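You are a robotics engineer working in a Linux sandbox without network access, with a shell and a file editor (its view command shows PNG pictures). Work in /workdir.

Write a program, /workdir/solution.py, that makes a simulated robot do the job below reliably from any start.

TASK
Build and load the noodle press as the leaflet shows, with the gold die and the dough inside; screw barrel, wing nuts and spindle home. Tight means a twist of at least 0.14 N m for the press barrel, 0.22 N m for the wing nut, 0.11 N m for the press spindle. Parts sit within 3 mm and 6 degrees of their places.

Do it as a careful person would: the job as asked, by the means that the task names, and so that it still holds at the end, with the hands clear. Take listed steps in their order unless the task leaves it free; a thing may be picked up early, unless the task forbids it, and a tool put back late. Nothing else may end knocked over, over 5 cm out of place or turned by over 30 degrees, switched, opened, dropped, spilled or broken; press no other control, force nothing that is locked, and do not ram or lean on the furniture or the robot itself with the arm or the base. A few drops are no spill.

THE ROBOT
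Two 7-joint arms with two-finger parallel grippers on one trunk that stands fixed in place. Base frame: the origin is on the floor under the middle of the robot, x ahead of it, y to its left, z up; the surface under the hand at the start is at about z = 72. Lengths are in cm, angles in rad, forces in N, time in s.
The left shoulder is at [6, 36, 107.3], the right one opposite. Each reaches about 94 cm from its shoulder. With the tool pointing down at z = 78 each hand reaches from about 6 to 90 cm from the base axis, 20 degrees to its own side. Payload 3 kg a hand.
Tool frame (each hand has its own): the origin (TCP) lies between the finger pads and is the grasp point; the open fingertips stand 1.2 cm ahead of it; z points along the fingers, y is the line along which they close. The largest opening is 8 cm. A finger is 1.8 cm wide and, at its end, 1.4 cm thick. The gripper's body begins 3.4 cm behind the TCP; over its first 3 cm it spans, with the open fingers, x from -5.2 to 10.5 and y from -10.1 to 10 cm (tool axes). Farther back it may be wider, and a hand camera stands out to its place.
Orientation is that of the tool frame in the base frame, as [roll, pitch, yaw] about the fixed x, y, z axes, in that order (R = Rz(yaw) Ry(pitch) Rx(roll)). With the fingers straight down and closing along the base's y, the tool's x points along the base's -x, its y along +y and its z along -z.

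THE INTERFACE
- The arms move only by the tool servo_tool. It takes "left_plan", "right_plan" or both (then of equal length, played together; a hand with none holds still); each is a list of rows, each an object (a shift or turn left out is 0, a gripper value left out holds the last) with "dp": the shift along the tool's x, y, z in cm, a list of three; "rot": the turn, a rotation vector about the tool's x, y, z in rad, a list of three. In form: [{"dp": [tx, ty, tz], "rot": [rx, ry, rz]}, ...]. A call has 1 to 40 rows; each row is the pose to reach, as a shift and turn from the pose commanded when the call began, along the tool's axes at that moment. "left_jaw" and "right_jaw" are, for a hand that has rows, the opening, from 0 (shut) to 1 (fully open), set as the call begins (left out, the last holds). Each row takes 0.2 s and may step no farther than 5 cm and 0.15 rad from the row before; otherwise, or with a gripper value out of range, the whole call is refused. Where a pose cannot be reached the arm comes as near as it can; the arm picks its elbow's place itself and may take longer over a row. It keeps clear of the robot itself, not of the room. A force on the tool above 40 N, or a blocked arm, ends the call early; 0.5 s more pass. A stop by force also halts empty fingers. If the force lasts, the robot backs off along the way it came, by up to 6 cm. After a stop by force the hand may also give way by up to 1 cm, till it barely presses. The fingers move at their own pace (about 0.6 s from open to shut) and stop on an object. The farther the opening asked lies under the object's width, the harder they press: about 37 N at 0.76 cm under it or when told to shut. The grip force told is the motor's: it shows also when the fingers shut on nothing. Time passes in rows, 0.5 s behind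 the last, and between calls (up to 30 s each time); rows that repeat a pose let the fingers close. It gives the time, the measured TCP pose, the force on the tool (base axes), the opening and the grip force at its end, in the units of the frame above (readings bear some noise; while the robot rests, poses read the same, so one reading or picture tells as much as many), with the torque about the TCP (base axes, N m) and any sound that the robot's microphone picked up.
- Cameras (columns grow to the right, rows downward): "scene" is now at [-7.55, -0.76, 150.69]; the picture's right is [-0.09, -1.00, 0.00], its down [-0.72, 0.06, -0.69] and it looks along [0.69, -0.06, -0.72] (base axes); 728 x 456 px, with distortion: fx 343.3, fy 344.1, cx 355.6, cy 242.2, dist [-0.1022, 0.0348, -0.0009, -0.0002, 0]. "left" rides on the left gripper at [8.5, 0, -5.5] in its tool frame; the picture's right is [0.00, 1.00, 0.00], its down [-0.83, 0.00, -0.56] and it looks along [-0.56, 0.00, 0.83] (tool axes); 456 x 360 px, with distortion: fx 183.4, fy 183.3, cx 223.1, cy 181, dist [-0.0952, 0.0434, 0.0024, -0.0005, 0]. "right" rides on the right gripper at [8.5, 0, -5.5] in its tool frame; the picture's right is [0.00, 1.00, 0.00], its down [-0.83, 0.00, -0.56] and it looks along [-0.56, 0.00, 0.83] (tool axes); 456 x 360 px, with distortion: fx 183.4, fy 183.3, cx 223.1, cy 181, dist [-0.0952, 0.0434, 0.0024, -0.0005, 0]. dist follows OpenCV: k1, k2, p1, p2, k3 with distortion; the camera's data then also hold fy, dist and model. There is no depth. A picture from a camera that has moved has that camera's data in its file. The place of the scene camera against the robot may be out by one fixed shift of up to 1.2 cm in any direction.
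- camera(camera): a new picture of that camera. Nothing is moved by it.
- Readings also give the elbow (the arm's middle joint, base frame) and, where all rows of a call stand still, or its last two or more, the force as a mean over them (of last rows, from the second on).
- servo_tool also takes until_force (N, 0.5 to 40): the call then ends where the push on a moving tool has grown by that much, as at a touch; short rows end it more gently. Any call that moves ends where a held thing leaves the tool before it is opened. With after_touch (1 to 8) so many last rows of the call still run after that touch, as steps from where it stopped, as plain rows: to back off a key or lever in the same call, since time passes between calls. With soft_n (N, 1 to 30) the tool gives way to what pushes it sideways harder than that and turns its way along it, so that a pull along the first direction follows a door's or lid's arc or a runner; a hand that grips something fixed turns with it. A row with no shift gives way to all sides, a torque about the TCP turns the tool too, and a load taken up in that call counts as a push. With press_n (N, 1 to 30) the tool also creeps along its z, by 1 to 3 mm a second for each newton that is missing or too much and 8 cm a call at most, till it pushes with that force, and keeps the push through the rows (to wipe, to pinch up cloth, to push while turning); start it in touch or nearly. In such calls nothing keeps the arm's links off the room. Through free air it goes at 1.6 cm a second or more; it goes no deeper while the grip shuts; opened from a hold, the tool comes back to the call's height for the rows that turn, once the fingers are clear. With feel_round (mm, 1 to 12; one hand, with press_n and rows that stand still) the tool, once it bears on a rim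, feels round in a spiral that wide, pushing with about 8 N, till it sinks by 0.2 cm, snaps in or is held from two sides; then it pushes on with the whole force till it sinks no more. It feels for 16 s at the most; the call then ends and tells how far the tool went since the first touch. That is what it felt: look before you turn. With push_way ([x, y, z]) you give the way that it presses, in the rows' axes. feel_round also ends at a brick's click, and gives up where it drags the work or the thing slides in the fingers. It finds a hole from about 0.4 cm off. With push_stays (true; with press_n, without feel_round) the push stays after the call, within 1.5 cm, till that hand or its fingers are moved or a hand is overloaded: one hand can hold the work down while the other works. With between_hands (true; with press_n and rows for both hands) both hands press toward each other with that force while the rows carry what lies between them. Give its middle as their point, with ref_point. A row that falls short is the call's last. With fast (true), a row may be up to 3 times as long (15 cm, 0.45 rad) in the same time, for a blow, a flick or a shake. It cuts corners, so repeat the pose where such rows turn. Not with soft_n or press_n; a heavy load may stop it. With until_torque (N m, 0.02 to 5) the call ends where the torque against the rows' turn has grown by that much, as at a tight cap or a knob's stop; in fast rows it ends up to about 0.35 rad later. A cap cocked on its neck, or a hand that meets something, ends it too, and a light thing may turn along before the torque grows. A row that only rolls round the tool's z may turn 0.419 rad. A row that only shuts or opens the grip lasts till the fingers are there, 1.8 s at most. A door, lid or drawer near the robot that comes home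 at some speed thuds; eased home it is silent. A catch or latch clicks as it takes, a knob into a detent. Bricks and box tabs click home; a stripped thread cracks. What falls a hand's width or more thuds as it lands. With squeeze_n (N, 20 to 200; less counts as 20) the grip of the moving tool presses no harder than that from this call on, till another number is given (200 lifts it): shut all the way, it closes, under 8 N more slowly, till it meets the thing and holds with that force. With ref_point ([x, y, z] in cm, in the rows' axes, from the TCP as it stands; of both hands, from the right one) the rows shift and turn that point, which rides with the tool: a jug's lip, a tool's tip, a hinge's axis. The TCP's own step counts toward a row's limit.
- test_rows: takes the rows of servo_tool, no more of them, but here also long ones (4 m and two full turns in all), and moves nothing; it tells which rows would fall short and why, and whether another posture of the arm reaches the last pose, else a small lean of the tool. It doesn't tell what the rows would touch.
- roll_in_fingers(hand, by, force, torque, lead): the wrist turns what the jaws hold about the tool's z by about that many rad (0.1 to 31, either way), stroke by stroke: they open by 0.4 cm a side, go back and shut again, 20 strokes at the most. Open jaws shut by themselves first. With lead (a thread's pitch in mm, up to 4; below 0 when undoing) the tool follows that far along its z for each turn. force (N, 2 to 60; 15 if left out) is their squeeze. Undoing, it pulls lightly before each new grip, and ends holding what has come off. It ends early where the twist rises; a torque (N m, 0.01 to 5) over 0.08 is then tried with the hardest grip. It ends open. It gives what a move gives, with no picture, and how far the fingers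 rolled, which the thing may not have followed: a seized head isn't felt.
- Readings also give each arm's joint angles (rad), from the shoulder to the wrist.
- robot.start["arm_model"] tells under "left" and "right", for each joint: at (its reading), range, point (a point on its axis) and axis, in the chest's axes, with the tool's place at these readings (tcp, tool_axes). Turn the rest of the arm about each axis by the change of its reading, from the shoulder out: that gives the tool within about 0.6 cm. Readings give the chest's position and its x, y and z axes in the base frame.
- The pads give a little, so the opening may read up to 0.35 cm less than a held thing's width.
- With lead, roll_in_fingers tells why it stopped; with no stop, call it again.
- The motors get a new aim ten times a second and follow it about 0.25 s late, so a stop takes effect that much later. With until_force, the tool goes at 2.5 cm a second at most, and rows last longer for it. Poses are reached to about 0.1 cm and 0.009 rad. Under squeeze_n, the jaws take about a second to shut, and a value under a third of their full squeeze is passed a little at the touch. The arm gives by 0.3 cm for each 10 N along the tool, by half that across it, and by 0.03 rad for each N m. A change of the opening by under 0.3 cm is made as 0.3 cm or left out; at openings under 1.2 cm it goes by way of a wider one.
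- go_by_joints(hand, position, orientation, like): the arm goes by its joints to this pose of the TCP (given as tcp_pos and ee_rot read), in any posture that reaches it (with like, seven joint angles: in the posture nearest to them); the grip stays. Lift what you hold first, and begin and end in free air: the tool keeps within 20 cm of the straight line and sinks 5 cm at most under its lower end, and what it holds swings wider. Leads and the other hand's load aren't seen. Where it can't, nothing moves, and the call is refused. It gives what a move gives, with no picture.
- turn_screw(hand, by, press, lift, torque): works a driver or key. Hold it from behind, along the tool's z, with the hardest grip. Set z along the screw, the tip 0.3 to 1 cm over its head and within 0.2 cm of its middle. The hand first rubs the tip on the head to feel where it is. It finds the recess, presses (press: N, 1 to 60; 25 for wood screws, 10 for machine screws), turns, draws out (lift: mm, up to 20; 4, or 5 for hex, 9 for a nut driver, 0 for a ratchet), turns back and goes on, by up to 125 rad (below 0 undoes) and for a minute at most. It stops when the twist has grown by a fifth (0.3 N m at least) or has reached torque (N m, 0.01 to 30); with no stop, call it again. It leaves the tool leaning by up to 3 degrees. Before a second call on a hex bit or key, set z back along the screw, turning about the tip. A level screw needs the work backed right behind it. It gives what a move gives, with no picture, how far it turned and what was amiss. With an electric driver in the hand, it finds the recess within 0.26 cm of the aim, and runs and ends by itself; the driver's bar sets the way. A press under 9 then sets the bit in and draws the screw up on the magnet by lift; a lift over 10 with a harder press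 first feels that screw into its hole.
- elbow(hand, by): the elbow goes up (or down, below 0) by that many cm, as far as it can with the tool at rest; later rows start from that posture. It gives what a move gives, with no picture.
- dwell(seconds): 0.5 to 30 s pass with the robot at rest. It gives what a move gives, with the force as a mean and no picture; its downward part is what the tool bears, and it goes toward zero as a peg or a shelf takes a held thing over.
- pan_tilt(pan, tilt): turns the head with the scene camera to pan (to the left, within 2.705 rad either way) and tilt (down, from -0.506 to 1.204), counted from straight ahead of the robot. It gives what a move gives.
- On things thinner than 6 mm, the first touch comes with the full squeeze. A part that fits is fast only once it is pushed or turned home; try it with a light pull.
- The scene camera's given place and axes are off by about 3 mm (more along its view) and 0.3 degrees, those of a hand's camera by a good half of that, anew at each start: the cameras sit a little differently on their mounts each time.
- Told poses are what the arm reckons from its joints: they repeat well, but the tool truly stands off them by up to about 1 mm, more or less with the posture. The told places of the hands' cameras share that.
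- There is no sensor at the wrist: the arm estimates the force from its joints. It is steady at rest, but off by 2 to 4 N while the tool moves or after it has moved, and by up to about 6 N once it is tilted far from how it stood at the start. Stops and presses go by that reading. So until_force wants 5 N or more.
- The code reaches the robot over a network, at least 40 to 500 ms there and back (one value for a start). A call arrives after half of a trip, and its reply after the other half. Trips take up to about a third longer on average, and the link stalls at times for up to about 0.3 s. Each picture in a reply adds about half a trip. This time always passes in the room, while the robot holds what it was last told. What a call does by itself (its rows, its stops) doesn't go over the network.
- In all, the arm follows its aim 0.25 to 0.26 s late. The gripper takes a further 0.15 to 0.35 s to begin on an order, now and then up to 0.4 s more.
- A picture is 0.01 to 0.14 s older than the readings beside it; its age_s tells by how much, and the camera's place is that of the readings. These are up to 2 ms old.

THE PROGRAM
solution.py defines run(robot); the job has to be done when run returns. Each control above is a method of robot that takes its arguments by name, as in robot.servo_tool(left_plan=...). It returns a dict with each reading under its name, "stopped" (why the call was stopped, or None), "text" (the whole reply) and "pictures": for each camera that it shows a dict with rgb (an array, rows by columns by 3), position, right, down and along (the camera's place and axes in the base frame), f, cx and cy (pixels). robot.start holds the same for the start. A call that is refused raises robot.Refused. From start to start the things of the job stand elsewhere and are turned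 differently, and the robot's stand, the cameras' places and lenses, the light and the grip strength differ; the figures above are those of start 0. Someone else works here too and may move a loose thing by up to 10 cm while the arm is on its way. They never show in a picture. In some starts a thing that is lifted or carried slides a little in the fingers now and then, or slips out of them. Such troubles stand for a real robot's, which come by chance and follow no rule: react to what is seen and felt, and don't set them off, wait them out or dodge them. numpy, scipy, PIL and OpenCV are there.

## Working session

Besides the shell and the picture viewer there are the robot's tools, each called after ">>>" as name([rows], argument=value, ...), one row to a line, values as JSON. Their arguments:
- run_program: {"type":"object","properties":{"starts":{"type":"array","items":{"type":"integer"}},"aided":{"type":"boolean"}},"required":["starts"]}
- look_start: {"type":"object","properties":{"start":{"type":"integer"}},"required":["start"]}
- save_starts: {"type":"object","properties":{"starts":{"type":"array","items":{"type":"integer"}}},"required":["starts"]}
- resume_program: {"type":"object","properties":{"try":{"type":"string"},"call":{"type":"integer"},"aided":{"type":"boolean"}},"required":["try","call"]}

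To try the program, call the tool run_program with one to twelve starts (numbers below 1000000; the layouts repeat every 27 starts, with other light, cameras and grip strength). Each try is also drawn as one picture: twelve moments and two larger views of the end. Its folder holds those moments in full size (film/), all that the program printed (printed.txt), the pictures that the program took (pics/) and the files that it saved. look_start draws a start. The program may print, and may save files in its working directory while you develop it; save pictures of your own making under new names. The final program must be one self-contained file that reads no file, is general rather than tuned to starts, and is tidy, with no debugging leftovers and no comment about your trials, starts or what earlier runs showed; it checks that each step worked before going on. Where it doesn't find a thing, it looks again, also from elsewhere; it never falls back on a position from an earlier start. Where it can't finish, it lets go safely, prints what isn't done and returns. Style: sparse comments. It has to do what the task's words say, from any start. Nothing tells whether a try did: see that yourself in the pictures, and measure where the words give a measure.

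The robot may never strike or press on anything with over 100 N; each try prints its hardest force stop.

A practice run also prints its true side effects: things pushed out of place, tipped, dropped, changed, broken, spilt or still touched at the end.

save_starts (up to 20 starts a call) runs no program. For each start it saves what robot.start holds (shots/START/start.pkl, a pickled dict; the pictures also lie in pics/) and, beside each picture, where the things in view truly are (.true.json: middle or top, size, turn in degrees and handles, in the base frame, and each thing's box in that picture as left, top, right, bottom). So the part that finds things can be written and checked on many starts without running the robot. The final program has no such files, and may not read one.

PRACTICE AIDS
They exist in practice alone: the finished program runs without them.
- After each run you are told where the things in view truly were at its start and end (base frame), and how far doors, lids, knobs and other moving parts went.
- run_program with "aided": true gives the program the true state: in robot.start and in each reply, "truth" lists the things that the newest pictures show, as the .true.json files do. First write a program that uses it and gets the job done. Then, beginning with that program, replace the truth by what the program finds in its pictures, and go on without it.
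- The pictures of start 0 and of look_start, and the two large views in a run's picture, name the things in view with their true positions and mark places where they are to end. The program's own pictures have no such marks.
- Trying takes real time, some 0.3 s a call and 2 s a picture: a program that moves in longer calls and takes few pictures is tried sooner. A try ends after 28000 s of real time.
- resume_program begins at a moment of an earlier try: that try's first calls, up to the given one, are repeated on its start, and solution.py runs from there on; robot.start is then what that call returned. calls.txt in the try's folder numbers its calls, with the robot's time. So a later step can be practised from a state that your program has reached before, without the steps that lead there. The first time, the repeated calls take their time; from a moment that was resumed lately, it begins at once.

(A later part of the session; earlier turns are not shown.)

```bash
cd /workdir && wc -l src/*.py && cat src/10_geometry.py src/20_shapes.py src/30_body.py
```

```text
    95 src/10_geometry.py
   146 src/20_shapes.py
    53 src/30_body.py
   383 src/40_planning.py
   192 src/50_view.py
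   191 src/55_find.py
   239 src/60_hand.py
   244 src/70_cell.py
   318 src/75_handling.py
   241 src/80_steps.py
  2102 total
"""Builds and loads the noodle press. Lengths in cm, angles in rad, poses as 4 x 4 matrices in the base frame."""
import itertools
from collections import namedtuple
from functools import cached_property

import cv2
import numpy as np
from scipy.spatial.transform import Rotation

X, Y, Z = np.eye(3)
DOWN = np.diag([-1.0, 1.0, -1.0])
TABLE, TABLE_EDGE = 72.0, 54.0


class Trouble(Exception):
    """A step did not work this time."""


class Lost(Trouble):
    """Things are not where they were thought to be."""


# ---------------------------------------------------------------- geometry

def turn(vector):
    vector = np.asarray(vector, float)
    return Rotation.from_rotvec(vector.reshape(-1, 3)).as_matrix().reshape(vector.shape[:-1] + (3, 3))


def rotvec(R):
    return Rotation.from_matrix(R[..., :3, :3]).as_rotvec()


def pose(p=(0, 0, 0), R=np.eye(3)):
    p, R = np.asarray(p, float), np.asarray(R, float)
    T = np.zeros(np.broadcast_shapes(p.shape[:-1], R.shape[:-2]) + (4, 4))
    T[..., :3, :3], T[..., :3, 3], T[..., 3, 3] = R, p, 1
    return T


def inv(T):
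    return np.linalg.inv(T)


def carry(T, points):
    return points @ np.swapaxes(T[..., :3, :3], -1, -2) + T[..., None, :3, 3]


def shifted(T, by):
    return pose(T[..., :3, 3] + by, T[..., :3, :3])


def spin(angle):
    return pose(R=turn(np.multiply.outer(angle, Z)))


def dot(a, b):
    return np.sum(a * b, -1)


def norm(v):
    return np.linalg.norm(v, axis=-1)


def unit(v):
    return v / np.maximum(norm(v), 1e-9)[..., None]


def across(v, axis):
    return v - dot(v, axis)[..., None] * axis


def level(angle):
    return np.stack([np.cos(angle), np.sin(angle), np.zeros_like(angle, float)], -1)


def wrap(angle, period=2 * np.pi):
    return (angle + period / 2) % period - period / 2


def swing(a, b):
    """Rotation vector of the shortest turn from direction a to direction b."""
    axis = np.cross(a, b)
    axis = np.where(norm(axis)[..., None] > 1e-6, axis, np.cross(a, [0.6, 0.8, 0]))
    return unit(axis) * np.arccos(np.clip(dot(a, b), -1, 1))[..., None]


def heading(T):
    return np.arctan2(T[..., 1, 0], T[..., 0, 0])


def tool(p, yaw, lean=(0, 0, 0)):
    return pose(p, turn(lean) @ turn(np.multiply.outer(yaw, Z)) @ DOWN)


# ---------------------------------------------------------------- shapes of the kit

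class Solid:
    """A convex prism along its frame's z; a round one may taper."""

    def __init__(self, outline, z0, z1, frame=pose(), taper=1.0, is_round=False):
        outline = np.asarray(outline, float)
        low = np.c_[outline * taper, np.full(len(outline), z0)]
        high = np.c_[outline, np.full(len(outline), z1)]
        sides = unit(np.cross(np.roll(high, -1, 0) - high, high - low))
        edges = []
        for i in range(len(outline)):
            j = (i + 1) % len(outline)
            edges += [(high[i], high[j], sides[i], Z, True), (low[i], low[j], sides[i], -Z, True),
                      (low[j], high[j], sides[i], sides[j], not is_round)]
        self.edges = [(*carry(frame, np.array(e[:2])), frame[:3, :3] @ e[2], frame[:3, :3] @ e[3], e[4]) for e in edges]
        self.normals = np.vstack([sides, Z, -Z]) @ frame[:3, :3].T
        self.offsets = dot(self.normals, carry(frame, np.vstack([high, high[0], low[0]])))
        self.corners = carry(frame, np.vstack([low, high]))
        lo, hi = high.min(0) - [0, 0, z1 - z0], high.max(0)
        self.to_local, self.half, self.is_round = inv(frame @ pose((lo + hi) / 2)), (hi - lo) / 2, is_round

    def inside(self, count):
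        middle = self.corners.mean(0)
        rim = (self.corners + np.multiply.outer([0, 0.25, 0.5, 0.75], np.roll(self.corners, 1, 0) - self.corners)).reshape(-1, 3)
        return middle + 0.7 * (rim[::1 + len(rim) // count] - middle)

    def distance(self, points):
        q = np.abs(carry(self.to_local, points))
        q = np.c_[np.hypot(q[:, 0], q[:, 1]), q[:, 2]] - self.half[1:] if self.is_round else q - self.half
        return norm(np.maximum(q, 0)) + np.minimum(q.max(1), 0)

    def hides(self, points, eye, grown):
        gap = points @ self.normals.T - self.offsets - grown
        rate = (eye - points) @ self.normals.T
        t = -gap / np.where(np.abs(rate) < 1e-9, 1e-9, rate)
        return np.where(rate < -1e-9, t, 0).max(1).clip(0) < np.where(rate < -1e-9, 1, t).min(1)


def ring(r, n=24):
    return r * level(np.arange(n) * 2 * np.pi / n)[:, :2]


def disc(r, z0, z1, x=0.0, r0=None):
    return Solid(ring(r * 1.005), z0, z1, pose([x, 0, 0]), (r0 or r) / r, True)


def slab(sx, sy, z0, z1, x=0.0, y=0.0):
    return Solid(np.array([[1, 1], [-1, 1], [-1, -1], [1, -1]]) * [sx / 2, sy / 2], z0, z1, pose([x, y, 0]))


def mouth(r, z, x=0.0, facing=1):
    """The edge of a hole in a flat face."""
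    points = np.c_[ring(r * 1.015, 12) + [x, 0], np.full(12, z)]
    return [(a, b, facing * Z, facing * Z, True) for a, b in zip(points, np.roll(points, -1, 0))]


class Shape:
    def __init__(self, solids, mouths=(), spacing=0.4, tinted=1):
        self.solids = solids
        rows = []
        for a, b, n1, n2, sharp in sum([s.edges for s in solids] + list(mouths), []):
            count = max(1, round(norm(b - a) / spacing))
            for k in range(count):
                rows.append([*(a + (b - a) * (k + 0.5) / count), *unit(b - a), *n1, *n2, sharp, norm(b - a) / count])
        rows = np.array(rows)
        self.points, self.tangents, self.faces1, self.faces2 = (rows[:, i:i + 3] for i in (0, 3, 6, 9))
        self.sharp, self.lengths = rows[:, 12] > 0, rows[:, 13]
        self.corners = np.vstack([s.corners for s in solids])
        self.radius = norm(self.corners).max()
        self.core = np.vstack([solid.inside(33 // tinted) for solid in solids[:tinted]])
        chosen, gap = [], np.full(len(rows), 9.0)
        while gap.max() > 1.0:
            chosen.append(self.points[gap.argmax()])
            gap = np.minimum(gap, norm(self.points - chosen[-1]))
        self.hull = np.array(chosen)


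def wing(side):
    outline = np.array([(0.7, 0.2), (1.1, 0.3), (1.9, 1.1), (1.9, 2.1), (1.2, 2.1), (0.7, 1.2)]) - [0, 1.05]
    return Solid(outline, -0.17, 0.17, spin(np.pi * (side < 0)) @ pose(R=turn(X * np.pi / 2)))


def holes(r, z0, z1, xs=(0,)):
    return [mouth(r, z, x, facing) for x in xs for z, facing in ((z0, -1), (z1, 1))]


POST = 7.0
SHAPES = {
    'board': Shape([slab(63.9, 29.9, -0.6, 0)], spacing=2),
    'rails': Shape([slab(0.96, 15.9, 0, 1.2, x) for x in (-4.5, 4.5)], spacing=1),
    'block': Shape([slab(5, 5, 0, 2.75)], [mouth(0.69, 2.75)]),
    'leaflet': Shape([slab(44, 19.3, 0, 0.5, y=9.3),
                      Solid([(22, 30), (-22, 30), (-22, 0), (22, 0)], -0.3, 0.4, pose(R=turn(X * 1.1)))], spacing=3),
    'stand': Shape([slab(19.92, 10.92, 0, 1.2), disc(2.9, 1.1, 1.2)]
                   + [disc(r, z0, z1, x) for x in (-POST, POST)
                      for r, z0, z1 in ((0.93, 1.2, 6.55), (0.64, 6.55, 15.55), (0.36, 15.55, 18.25))], spacing=0.6),
    'cup': Shape([disc(2.86, -1.85, 1.75, r0=2.5)], [mouth(2.58, 1.75)]),
    'bridge': Shape([slab(17.56, 5.78, -0.8, 0.15), disc(2.16, 0.15, 0.75)],
                    [mouth(1.85, 0.75), *holes(0.71, -0.8, 0.15, (-POST, POST))], spacing=0.6),
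    'die': Shape([disc(1.76, -0.5, 0.42)]),
    'ribbon die': Shape([disc(1.76, -0.5, 0.42)]),
    'barrel': Shape([disc(2.65, -2.9, -1.65), disc(2.04, -1.65, 2.87)], [mouth(1.77, 2.87), mouth(2.2, -2.9, facing=-1)], tinted=2),
    'dough': Shape([disc(1.43, -1.55, 1.4)]),
    'piston': Shape([disc(1.6, -1.45, -0.5), disc(0.87, -0.5, 1.38)]),
    'yoke': Shape([slab(17.54, 2.97, -0.6, 0.55)], holes(0.46, -0.6, 0.55, (-POST, POST)) + holes(0.63, -0.6, 0.55), spacing=0.6),
    'nut': Shape([disc(0.8, -1.05, 0.06), wing(1), wing(-1)], holes(0.4, -1.05, 0.06), spacing=0.3, tinted=3),
    'spindle': Shape([Solid(ring(2.24, 6)[:, ::-1] * [-1, 1], 1.58, 3.1), disc(0.52, -3.1, 1.58)]),
    'elbow room': Shape([disc(6, -2, 2)], spacing=3),
    'pads': Shape([slab(1.73, 0.92, -0.47, 1.04, y=y) for y in (-4.46, 4.46)], spacing=0.2),
    'finger': Shape([slab(1.8, 1.45, -0.5, 1.1, y=0.68),
                     Solid([(1.4, 0.1), (0.9, -0.4), (2.1, -3.5), (3.7, -3.5), (3.0, -1.5)], -0.95, 0.95, pose(R=np.array([Y, Z, X]).T))]),
}


class Thing:
    def __init__(self, kind, T):
        self.kind, self.shape, self.T = kind, SHAPES[kind], T
        self.tried_grasps, self.confirmed = [], False

    @property
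    def p(self):
        return self.T[:3, 3]

    @property
    def up(self):
        """The vertical in the thing's own axes."""
        return self.T[2, :3]


def clearance(balls, things):
    """The least gap between each set of balls (x, y, z, r) and the things."""
    flat = balls.reshape(-1, 4)
    gaps = np.full(len(flat), 3.0)
    for thing in things:
        corners = carry(thing.T, thing.shape.corners)
        near = np.flatnonzero(flat[:, 2] - flat[:, 3] < corners[:, 2].max() + 3)
        outside = np.maximum(corners.min(0) - flat[near, :3], flat[near, :3] - corners.max(0)).max(1)
        near = near[outside < flat[near, 3] + 3]
        if len(near):
            local = carry(inv(thing.T), flat[near, :3])
            for solid in thing.shape.solids:
                gaps[near] = np.minimum(gaps[near], solid.distance(local) - flat[near, 3])
    return gaps.reshape(balls.shape[:-1]).min(-1)


# ---------------------------------------------------------------- the arm's reach and bulk

SIDES = {'right': 1, 'left': -1}
UPPER_ARM, FOREARM, WRIST_OFFSET, WRIST_BACK = 32.66, 39.28, 8.8, 20.7
ROLL_RANGE = (-3.45, 1.9)
TIP = 1.25
PALM = np.array([(0, y, z, r) for y in np.linspace(-8.3, 8.3, 9) for z, r in ((-5.3, 2.0), (-8.0, 2.3))]
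                + [(x, y, -4.3, 0.9) for x in (-1, 1) for y in (-9.2, 9.2)]
                + [(-3.7, 0, -6, 2), (9.4, 0, -6.2, 1.9), (3.5, 0, -8.8, 1), (5.3, 0, -8, 1), (7.1, 0, -7.2, 1)]
                + [(0, 0, z, 4.6) for z in (-13, -16.5, -20.5, -25)] + [(0, y, -12.7, 2.6) for y in (-6.5, 6.5)])
FINGER = np.array([(x, y, z, 0.45) for x in (-0.45, 0.45) for y in (0.45, 0.95) for z in (0.8, 0.0)]
                  + [(0, 1.1, -1.2, 0.95), (0, 1.6, -2.5, 1.05)])
TIPS = np.array([(x, y, TIP, 0) for x in (-0.9, 0.9) for y in (0, 1.4)])


def paired(balls, opening):
    """Both fingers' balls at each opening."""
    one = balls + np.multiply.outer(np.asarray(opening) / 2, [0, 1, 0, 0])[..., None, :]
    return np.concatenate([one, one * [1, -1, 1, 1]], -2)


def placed(T, balls):
    centres = carry(T, balls[..., :3])
    return np.concatenate([centres, np.broadcast_to(balls[..., 3:], centres.shape[:-1] + (1,))], -1)


def posture(hand, T):
    """For tool poses: the reach to spare, the last joint's angle and the balls of wrist and forearm."""
    side = SIDES[hand]
    shoulder = np.array([6, -36 * side, 107.3])
    x, z = T[..., :3, 0], T[..., :3, 2]
    joint = T[..., :3, 3] - WRIST_BACK * z
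    back = unit(across(shoulder - joint, z))
    for settled in (False, True):
        wrist = joint + WRIST_OFFSET * back
        span, line = norm(wrist - shoulder), unit(wrist - shoulder)
        bend = np.arccos(np.clip((span ** 2 + FOREARM ** 2 - UPPER_ARM ** 2) / (2 * span * FOREARM), -1, 1)) + 0.21
        forearm = np.cos(bend)[..., None] * line - np.sin(bend)[..., None] * unit(across(Z, line))
        if not settled:
            back = -unit(across(forearm + line, z))
    in_plane = np.hypot(dot(line, back), dot(line, z))
    pitch = np.arctan2(-dot(line, back), dot(line, z)) - np.arccos(np.clip(np.cos(bend) / in_plane, -1, 1))
    roll = wrap(side * np.arctan2(dot(np.cross(back, x), z), dot(back, x)) + 0.785) - 0.785
    spare = np.minimum.reduce([UPPER_ARM + FOREARM - 0.15 - span, 10 * (pitch + 0.45),
                               10 * (roll - ROLL_RANGE[0]), 10 * (ROLL_RANGE[1] - roll)])
    inner = side * np.cross(z, back)
    links = [(wrist - b * back + i * inner - f * forearm, r) for b, i, f, r in (
        (4.4, 0, 0, 5.0), (0, 0, 0, 5.4), (0, 4, 0, 5.6), (0, 8, 0, 5.2), (0, 8.5, 6, 3.6), (0, 8.5, 11, 3.4),
        (0, 6, 17, 4.4), (0, 0, 23, 6.2), (0, 0, 31, 6.2))]
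    balls = np.stack([np.concatenate([c, np.full(c.shape[:-1] + (1,), r)], -1) for c, r in links], -2)
    return spare, roll, balls
```

```bash
cd /workdir && cat src/40_planning.py
```

```text
# ---------------------------------------------------------------- choosing grasps and resting places

FIXED = ('board', 'rails', 'block', 'leaflet', 'stand')
ROUND = ('cup', 'die', 'barrel', 'dough', 'piston', 'spindle')
BARS = ('bridge', 'yoke')
FLOORS = ('board', 'stand')
STAND_LEEWAY = 4.3
STAND_CREEP = 0.13  # how far the stand may turn along when the barrel is tightened
SEAT_HEIGHT = {'cup': 2.8, 'bridge': 7.4, 'die': 8.1, 'barrel': 10.5, 'dough': 10.2, 'piston': 13.3, 'yoke': 16.2,
               'nut': 17.85, 'spindle': 18.0}

# axis: the part's axis along which the fingers close (None: across a round part); rise: the TCP above the anchor
# pinch: one finger goes into the part; frail: the part is only wedged, and not to be carried far
Hold = namedtuple('Hold', 'axis anchor rise width opening use cost pinch frail', defaults=('', 0, False, False))
STANDING_HOLDS = {
    'cup': [Hold(None, (0, 0, 0), 1.0, 5.5, 7.4, 'seat')],
    'bridge': [Hold(Y, (x, 0, 0), 0.6, 5.8, 7.6, '', abs(x)) for x in (0, -2.5, 2.5, -4.5, 4.5)]
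    + [Hold(Y, (0, y, 0), 0.65, 1.75, 2.5, 'seat', 0, True) for y in (-2.03, 2.03)],
    'die': [Hold(None, (0, 0, 0), 1.05, 3.6, 5.2, 'seat')],
    'barrel': [Hold(None, (0, 0, 0), 2.3, 4.0, 6.0, 'seat'), Hold(None, (0, 0, 0), 2.8, 5.3, 7.0, '', 9)],
    'dough': [Hold(None, (0, 0, 0), 0.8, 2.78, 4.6, 'seat')],
    'piston': [Hold(None, (0, 0, 0), 1.5, 1.68, 3.6, 'seat'), Hold(None, (0, 0, 0), 0.0, 3.2, 4.8, '', 4)],
    'yoke': [Hold(Y, (x, 0, 0), 0.8, 3.0, 4.6, 'seat' if abs(x) < 3 else '', abs(x)) for x in (0, -2.5, 2.5, -5, 5, -7, 7)],
    'nut': [Hold(X, (0, 0, 0), 0.85, 3.8, 5.2, 'seat')],
    'spindle': [Hold(None, (0, 0, 2.35), 0.45, 4.2, 6.2, 'seat')],
}
LYING_HOLDS = {
    'cup': [Hold(None, (0, 0, 0.6), 0.2, 5.3, 7.4, 'tip up')],
    'bridge': [Hold(Z, (x, 0, -0.3), 2.0, 1.0, 3.0) for x in (-3.5, 3.5)],
    'die': [Hold(None, (0, 0, 0.3), 0.2, 3.6, 5.2, 'tip up')],
    'barrel': [Hold(None, (0, 0, 1.2), 0.2, 4.0, 6.2, 'tip up')],
    'dough': [Hold(None, (0, 0, 0.4), 0.1, 2.78, 4.6, 'tip up')],
    'piston': [Hold(None, (0, 0, 1.0), 0.1, 1.68, 3.8, 'tip up'), Hold(None, (0, 0, -0.7), 0.2, 3.2, 4.8, '', 2)],
    'yoke': [Hold(Z, (0, 0, 0), 1.0, 1.2, 3.2)],
    'nut': [Hold(Z, (0, 0, -0.25), 0.0, 1.56, 4.0), Hold(X, (0, 0, 0.75), 0.0, 3.7, 5.2, 'tip up', 3, frail=True)],
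    'spindle': [Hold(None, (0, 0, 2.45), 0.1, 4.2, 6.2, 'tip up', 1), Hold(None, (0, 0, 0.3), 0.4, 1.0, 3.4),
                Hold(Z, (0, 0, 2.35), 1.95, 1.6, 3.8, '', 6)],
}
Grasp = namedtuple('Grasp', 'hand T hold opening in_hand cost')
Move = namedtuple('Move', 'grasp place cost')


def standing(part):
    return abs(part.up[2]) > 0.7


def topside(part):
    return part.T[:3, 2] * np.sign(part.up[2]) if standing(part) else Z


def floor_height(points, world, kinds=FLOORS):
    """The height of the table, board or stand base under each point."""
    height = np.full(points.shape[:-1], TABLE)
    for thing in (t for t in world if t.kind in kinds):
        for plate in thing.shape.solids[:1 + (thing.kind == 'rails')]:
            local = carry(plate.to_local @ inv(thing.T), points)
            top = carry(thing.T, plate.corners)[:, 2].max()
            height = np.where((np.abs(local[..., :2]) < plate.half[:2] + 0.1).all(-1), np.maximum(height, top), height)
    return height


def tip_room(T, opening, shut, world):
    """How far the fingertips stay above the floor and the rails as they shut."""
    tips = np.concatenate([placed(T, paired(TIPS, o))[..., :3] for o in np.linspace(opening, shut, 3)], -2)
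    return (tips[..., 2] - floor_height(tips, world, (*FLOORS, 'rails'))).min(-1)


def bulk(hand, T):
    spare, _, arm = posture(hand, T)
    return spare, np.concatenate([placed(T, PALM), arm], -2)


def room(balls, world):
    """Clearance from the things and the table."""
    return np.minimum(clearance(balls, world), (balls[..., 2] - balls[..., 3]).min(-1) - TABLE)


def strain(hand, T, opening, world, shut=None):
    """How awkward each tool pose is; infinite where it is out of reach or touches something, open or while shutting."""
    cost = np.full(len(T), np.inf)
    spare, balls = bulk(hand, T)
    ok = np.flatnonzero(spare > 0)
    if len(ok):
        gap = room(balls[ok], world)
        wide = np.broadcast_to(opening, len(T))[ok]
        fingers = [paired(FINGER, o) for o in ([wide] if shut is None else np.linspace(wide, shut, 3))]
        play = clearance(placed(T[ok], np.concatenate(fingers, -2)), [t for t in world if t.kind != 'board'])
        cost[ok] = np.where((gap < 0.3) | (play < 0.05), np.inf,
                            5 * (1.5 - gap).clip(0) + 25 * (0.8 - gap).clip(0) + 12 * (0.6 - play).clip(0)
                            + 2 * (2 - spare[ok]).clip(0))
    return cost


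def grasp_poses(part, hold, pitches, turn_step, twists=(0,), backs=(0,)):
    """Tool poses for one hold, with the twist of the fingers against the part, the pitch and the shortfall."""
    axis, upward = part.T[:3, 2], topside(part)
    if hold.axis is None and standing(part):
        closings, twists = unit(across(level(np.arange(0, 2 * np.pi - 0.01, turn_step)), upward)), (0,)
    else:
        along = np.cross(Z, axis) if hold.axis is None else part.T[:3, :3] @ hold.axis
        closings = np.outer([1, -1], unit(across(along, upward)))
    index, twist, pitch, back = (a.ravel() for a in np.meshgrid(range(len(closings)), twists, pitches, backs))
    y = np.einsum('nij,nj->ni', turn(np.outer(twist, Z)), closings[index])
    z = np.einsum('nij,nj->ni', turn(y * pitch[:, None]), -unit(across(Z, y)))
    p = carry(part.T, np.array([hold.anchor], float)) + hold.rise * upward - back[:, None] * unit(across(z, Z))
    return pose(p, np.stack([np.cross(y, z), y, z], -1)), twist, pitch, back


def grasps(part, world, hands, use=None, fine=False, most=40):
    """The workable grasps of a part, best first. With use, only those for seating it or for tipping it up."""
    found = []
    for hold in (STANDING_HOLDS if standing(part) else LYING_HOLDS)[part.kind]:
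        if hold.use != use and (use or hold.pinch):
            continue
        pitches = np.radians([0] if use == 'seat' else [-51, -47, -43, 43, 47, 51] if use else
                             np.arange(-50, 51, 2.5 if fine else 12.5))
        twists = np.radians(np.arange(-45, 46, 3)) if fine and part.kind in ('nut', 'spindle') else (0,)
        T, twist, pitch, back = grasp_poses(part, hold, pitches, np.radians(3 if fine else 15), twists,
                                            (0, 0.5) if fine else (0,))
        opening = np.minimum(hold.opening + 1.5 * np.abs(twist), 8)
        lift = (0.08 - tip_room(T, opening, hold.width, world)).clip(0)
        T[:, 2, 3] += lift
        anchor = carry(part.T, np.array([hold.anchor], float))[0]
        lowest_tip = dot(placed(T, paired(TIPS, hold.width))[..., :3] - anchor, topside(part)).min(-1)
        too_high = (lowest_tip - max(0, hold.rise - 1.1) + 0.3).clip(0)
        base = hold.cost + (4 * np.abs(pitch) + 6 * hold.frail) * (not use) + 14 * np.abs(twist) + 8 * back + 3 * lift + 15 * too_high
        base += 0 if hold.axis is None or standing(part) else 40 * max(0, abs(part.up @ hold.axis) - 0.35)
        for tried in part.tried_grasps:
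            base += 7 * (np.abs(T[:, :3, 1] @ tried[:3, 1]) > 0.93) * (T[:, :3, 2] @ tried[:3, 2] > 0.95) * (
                norm(T[:, :3, 3] - tried[:3, 3]) < 1.5)
        keep = np.flatnonzero((too_high < 0.55) & ((use != 'tip up') | (T[:, :3, 2] @ part.T[:3, 2] < 0)))
        for hand in hands:
            cost = base[keep] + strain(hand, T[keep], opening[keep], world, hold.width)
            order = np.argsort(cost)[:min(most, np.isfinite(cost).sum())]
            if not len(order):
                continue
            way = shifted(T[keep[order], None], np.outer([0, 1.2, 2.5, 5], Z))
            wide = np.repeat(opening[keep[order], None], 4, 1)
            free = np.isfinite(strain(hand, way.reshape(-1, 4, 4), wide.ravel(), world)).reshape(-1, 4)
            free &= clearance(placed(way, PALM), [part]) > 0.1
            free &= hold.pinch | (clearance(placed(way, paired(FINGER, wide)), [part]) > -0.1)
            for i in order[free.all(1)]:
                k = keep[i]
                gripped = pose(anchor) @ spin(twist[k]) @ pose(-anchor) @ part.T
                found.append(Grasp(hand, T[k], hold, opening[k], inv(T[k]) @ gripped, cost[i]))
    return sorted(found, key=lambda g: g.cost)


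def any_grasps(part, world):
    found = grasps(part, world, SIDES)
    if not found or found[0].cost > 12:
        found = sorted(found + grasps(part, world, SIDES, fine=True), key=lambda g: g.cost)
    return found


def seats(kind, stand, stud=0.0):
    """The poses in which a part sits right on the stand."""
    turns = np.array([0, np.pi]) if kind in BARS else np.arange(48) * np.pi / 24
    return stand.T @ pose([stud, 0, SEAT_HEIGHT[kind]]) @ spin(turns)


def finished_press(stand):
    return [Thing(kind, seats(kind, stand)[0]) for kind in ('cup', 'bridge', 'barrel', 'yoke')]


def seat_strain(hand, in_hand, width, targets, world):
    """How awkward it is to bring the held part down to each target, as far as the fingers go."""
    T = targets @ inv(in_hand)
    things = [t for t in world if t.kind not in ('cup', 'die', 'barrel', 'dough', 'piston') or norm(t.p - targets[0, :3, 3]) > 8]
    rise = np.clip(95 - T[0, 2, 3], 1, 9)
    return np.max([strain(hand, shifted(T, h * Z), width + 0.8, things) for h in (0.7, rise / 2, rise)], 0)


def seating_hands(kind, targets, world):
    """The hands that can best seat this kind of part."""
    sample = Thing(kind, targets[0])
    costs = dict.fromkeys(SIDES, np.inf)
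    for hold, hand in itertools.product([h for h in STANDING_HOLDS[kind] if h.use == 'seat'], SIDES):
        for T in grasp_poses(sample, hold, [0], np.pi)[0]:
            costs[hand] = min(costs[hand], seat_strain(hand, inv(T) @ sample.T, hold.width, targets, world).min())
    if not np.isfinite(min(costs.values())):
        raise Trouble(f'no hand reaches the place of the {kind}')
    return [hand for hand in SIDES if costs[hand] < min(costs.values()) + 3]


def resting_poses(part, world, upright):
    """Where the part could be put down, and a cost for each pose."""
    headings = spin(np.arange(24) * np.pi / 12)
    R = part.T[:3, :3]
    if upright:
        R = turn(swing(R[:, 2], Z)) @ R
        headings = headings @ spin(-heading(R))
    elif part.kind == 'nut' and part.up[2] < -0.35:
        R = turn(swing(R[:, 1] * np.sign(R[2, 1]), Z)) @ R
    if part.kind == 'spindle' and upright:
        block = next(t for t in world if t.kind == 'block')
        return shifted(headings @ pose(R=R), block.p + 4.0 * Z), np.zeros(24)
    board = next(t for t in world if t.kind == 'board')
    others = [t for t in world if t is not board]
    grid = np.array([(x, y, 0) for x in np.arange(-29, 29.1, 1.45) for y in np.arange(-12.5, 7, 1.3)])
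    spots = carry(board.T, grid) - (part.shape.corners @ R.T)[:, 2].min() * Z
    spots = spots[clearance(np.c_[spots, np.full(len(spots), 2.0)][:, None], others) > 0]
    poses = shifted(headings @ pose(R=R), spots[:, None])
    hull = part.shape.hull[::2]
    outline = carry(poses[:, :1] if part.kind in ROUND and upright else poses, hull[(hull @ R.T)[:, 2] < 1.5])
    edge = (board.shape.solids[0].half[:2] - np.abs(carry(inv(board.T), outline))[..., :2]).min((-1, -2))
    gap = clearance(np.concatenate([outline, np.full(outline.shape[:-1] + (1,), 2.4)], -1), others) + 2
    overhang = 3.5 if part.kind in BARS else -0.8
    cost = np.where((gap < 0.4) | (edge < -overhang), np.inf,
                    3 * (2.4 - gap).clip(0) + 0.4 * (5 - gap) + 2 * (1.5 - edge).clip(0) + 0.3 * (4 - edge).clip(0))
    cost = np.broadcast_to(cost + 0.08 * norm(spots - part.p)[:, None], poses.shape[:2])
    return poses[np.isfinite(cost)], cost[np.isfinite(cost)]


def following_grasps(kind, T, use, world):
    """The grasps for this use on a part resting at T, in the part's frame, with their openings."""
    sample, found = Thing(kind, T), []
    for hold in (STANDING_HOLDS if standing(sample) else LYING_HOLDS)[kind]:
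        if hold.use == use and hold.anchor[0] == 0:
            G = grasp_poses(sample, hold, np.radians([-47, 47] if use == 'tip up' else [0]), np.pi / 2)[0]
            G[:, 2, 3] += (0.08 - tip_room(G, hold.width, hold.width, [t for t in world if t.kind == 'board'])).clip(0)
            found += [(inv(T) @ g, hold.opening) for g in G if use == 'seat' or g[:3, 2] @ T[:3, 2] < 0 < g[2, 0]]
    return found


def place_strain(grasp, poses, world, slants):
    """Tool poses that put the held part down, if need be slanted toward how it was taken, and how awkward each is."""
    cost, best = np.full(len(poses), np.inf), poses.copy()
    level_poses, centre = poses @ inv(grasp.in_hand), poses[:, :3, 3]
    lean = swing(level_poses[:, :3, 2], -Z)
    for slant in slants:
        T = pose(centre + 0.7 * slant * Z, turn(unit(lean) * slant)) @ pose(-centre) @ level_poses
        drop = (0.03 - tip_room(T, grasp.opening, grasp.hold.width, world)).clip(0)
        T[:, 2, 3] += drop
        here = strain(grasp.hand, T, grasp.opening, world, grasp.hold.width) + 16 * slant + np.where(drop > 0.7, np.inf, 10 * drop)
        best[here < cost], cost = T[here < cost], np.minimum(cost, here)
        if np.min(cost) < 2:
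            break
    return best, cost + 3 * norm(lean)


def plan_move(part, world, options, upright, follow=None, future=()):
    """The best way to put the part down elsewhere. follow: the hands and the use of the grasp that is to come next."""
    later = [*world, *future]
    poses, base = resting_poses(part, later, upright) if options else ([], None)
    if not len(poses):
        return None
    nexts = list(itertools.product(follow[0], following_grasps(part.kind, poses[0], follow[1], world))) if follow else []
    if nexts:
        near = np.any([posture(hand, poses @ G)[0] > 0.5 for hand, (G, _) in nexts], 0)
        poses, base = poses[near], base[near]
    slants = (0, 0.13, 0.26) if upright and part.kind != 'spindle' else (0,)
    best, tried, after = None, [], np.full(len(poses), np.nan if nexts else 0.0)
    for grasp in options:
        if not len(poses) or len(tried) >= 10 or best and (grasp.cost > best.cost - 4 or len(tried) >= 4):
            break
        if any(g.hand == grasp.hand and g.hold is grasp.hold and g.T[2, :3] @ grasp.T[2, :3] > 0.995
               and (part.kind in ROUND and standing(part) or g.T[:3, 1] @ grasp.T[:3, 1] > 0.9) for g in tried):
            continue
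        tried.append(grasp)
        spare, roll, _ = posture(grasp.hand, poses @ inv(grasp.in_hand))
        cost = grasp.cost + base + 0.8 * np.abs(roll - posture(grasp.hand, grasp.T)[1])
        if grasp.hold.frail:
            cost += (2.5 if upright else 0.3) * (norm(poses[:, :3, 3] - part.p) - 1.5).clip(0) + 3 * max(0, TABLE_EDGE + 5.5 - part.p[0])
        order = np.flatnonzero(spare > -1)[np.argsort(cost[spare > -1])][:1500]
        for batch in np.split(order, range(150, len(order), 300)):
            if not len(batch) or best and cost[batch[0]] > best.cost - 4:
                break
            new = batch[np.isnan(after[batch])]
            if len(new):
                after[new] = np.min([strain(hand, poses[new] @ G, opening, later) for hand, (G, opening) in nexts], 0)
            batch = batch[np.isfinite(after[batch])]
            if len(batch):
                T, total = place_strain(grasp, poses[batch], world, slants)
                total += cost[batch] + after[batch]
                if total.min() < (best.cost if best else np.inf):
                    best = Move(grasp, T[total.argmin()], total.min())
    return best


def plan_step(part, world, hands, targets, future=(), leeway=0):
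    """The next thing to do with a part: a grasp to seat it (no place), or a move that brings that nearer."""
    if part.up[2] > 0.997 - 0.0003 * leeway and targets is not None:
        for grasp in grasps(part, world, hands, 'seat')[:12]:
            if grasp.cost < 22 + leeway and np.isfinite(seat_strain(grasp.hand, grasp.in_hand, grasp.hold.width, targets, world)).any():
                return Move(grasp, None, grasp.cost)
    if part.up[2] < -0.7 or part.kind in BARS and not standing(part):
        return None
    if part.kind == 'spindle':
        hands = ['right' if next(t for t in world if t.kind == 'block').p[1] < 0 else 'left']
    if standing(part):
        upright, use = True, 'seat'
    else:
        move = plan_move(part, world, grasps(part, world, SIDES, 'tip up'), True, (hands, 'seat'), future)
        if move and move.cost < 30 + leeway:
            return move
        upright, use = False, 'tip up'
    options = any_grasps(part, world)
    return (plan_move(part, world, options, upright, (hands, use), future)
            or plan_move(part, world, options, upright, (list(SIDES), use), future))


def stand_strain(stand):
    """How hard it is for the right hand to work over the stand's middle, and for either hand over its studs."""
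    def spare(hand, x, z):
        return posture(hand, tool(carry(stand.T @ spin(np.array([0, -STAND_CREEP])), np.array([[x, 0, z]]))[:, 0], 0.0))[0]

    studs = min(np.max([spare(hand, x, 21) for hand in SIDES], 0).min() for x in (-POST, POST))
    return 25 * max(0, 1.0 - spare('right', 0, 23.5)[0]) + 25 * max(0, 0.45 - studs)


def displacement(T, home):
    """How far the stand is from its home, as a share of what is allowed."""
    turned = wrap(heading(T) - heading(home), np.pi) - STAND_CREEP / 2
    return max(norm((T - home)[:3, 3]) / STAND_LEEWAY, abs(turned) / 0.33)


def plan_shift(stand, home, world, part=None):
    """Plans to lift the stand by one post and slide it, so that it is in reach and the part can be grasped."""
    others = [t for t in world if t is not stand]
    options = grasps(part, [t for t in others if t is not part], SIDES, fine=True, most=700) if part else []
    balls = np.array([bulk(g.hand, g.T)[1] for g in options[:1500]])
    base = np.array([g.cost for g in options[:1500]])
    points = np.vstack([carry(t.T, t.shape.hull) for t in others if t.kind != 'board'])

    def gap_around(T):
        return clearance(np.c_[points, np.zeros(len(points))], [Thing('stand', T)])

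    def slide(post, pivot, step):
        return pose(post + step, turn(swing(unit(post - pivot), unit(post + step - pivot)))) @ pose(-post)

    def worth(T):
        moved = Thing('stand', T)
        cost = stand_strain(moved) + (displacement(T, home) > 1) * (6 if part else 30)
        if part:
            gap = clearance(balls, [moved]) if len(balls) else np.zeros(0)
            cost += np.min(base + 5 * (1.5 - gap).clip(0) + 25 * (0.9 - gap).clip(0) + 30 * (gap < 0.4), initial=99)
        return cost

    best, least, least_gap = None, worth(stand.T) - 3, min(0.6, gap_around(stand.T) - 0.1)
    for end in (-1, 1):
        post, pivot = carry(stand.T, np.array([[end * POST, 0, 15.2], [-end * 10, 0, 15.2]]))
        T = tool(post, np.arange(24) * np.pi / 12)
        grips = [(strain(hand, T, 3.2, others) + np.abs(posture(hand, T)[1] + 0.8) * 0.3, hand) for hand in SIDES]
        costs, hand = min(grips, key=lambda g: g[0].min())
        for dx, dy in itertools.product((0, -2, -4, -6), np.arange(-9, 9.1, 1.0)) if np.isfinite(costs.min()) else ():
            grip, (halfway, motion) = T[costs.argmin()], (slide(post, pivot, share * np.array([dx, dy, 0])) for share in (0.5, 1))
            if posture(hand, motion @ grip)[0] < 0.3 or min(gap_around(m @ stand.T) for m in (halfway, motion)) < least_gap:
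                continue
            cost = worth(motion @ stand.T) + 0.4 * abs(dy) + 1.2 * abs(dx)
            if cost < least:
                best, least = Move(Grasp(hand, grip, None, 3.2, inv(grip) @ stand.T, 0), motion @ grip, cost), cost
    return best


def drag_path(hand, hole, board):
    """The shifts that draw a hole toward the hand's shoulder; from behind the board they first go round its end."""
    along, behind, _ = carry(inv(board.T), hole[None])[0]
    half, path = board.shape.solids[0].half, np.zeros((1, 3))
    if behind > half[1] - 1 and abs(along) < half[0] + 12:
        corner = [SIDES[hand] * (half[0] + 14) - along, max(0, half[1] + 1.9 - behind), 0]
        path = np.linspace(0, board.T[:3, :3] @ corner, 12)
    return np.vstack([path, path[-1] + np.outer([2, 4, 6, 8], unit(across([6, -36 * SIDES[hand], 0] - hole - path[-1], Z)))])


def plan_drag(bar, world):
    """Plans to draw a bar nearer with a fingertip in one of its end holes. Returns the hand and the tool's poses."""
    best, least = None, np.inf
    board = next(t for t in world if t.kind == 'board')
    yaw, slope, side = (a.ravel() for a in np.meshgrid(np.arange(24) * np.pi / 12, np.arange(0.4, 0.9, 0.1), (-0.3, 0, 0.3)))
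    for hand, hole in itertools.product(SIDES, carry(bar.T, np.array([[-POST, 0, 0.55], [POST, 0, 0.55]]))):
        path = drag_path(hand, hole, board)
        inward = np.arctan2(-36 * SIDES[hand] - hole[1], 6 - hole[0])
        start = tool(hole, yaw, np.cross(Z, level(inward + side)) * slope[:, None])
        tips = placed(start, paired(TIPS, 0.0))[..., :3]
        heights = np.sort(tips[..., 2], 1)
        start[:, :3, 3] += hole - tips[np.arange(len(tips)), tips[..., 2].argmin(1)]
        cost = sum(strain(hand, shifted(start, step), 0.0, world) for step in (*path, 4 * Z)) / len(path)
        cost += 10 * (0.7 - heights[:, 1] + heights[:, 0]).clip(0) + 3 * slope + 0.1 * norm(path[-1]) + (path[1] @ (bar.p - hole) > 0) * 9
        cost += 30 * (0.3 - clearance(np.c_[hole + path, np.full(len(path), 1.9)], [t for t in world if t is not board])).clip(0)
        if cost.min() < least:
            best, least = (hand, shifted(start[cost.argmin()], path)), cost.min()
    return best
```

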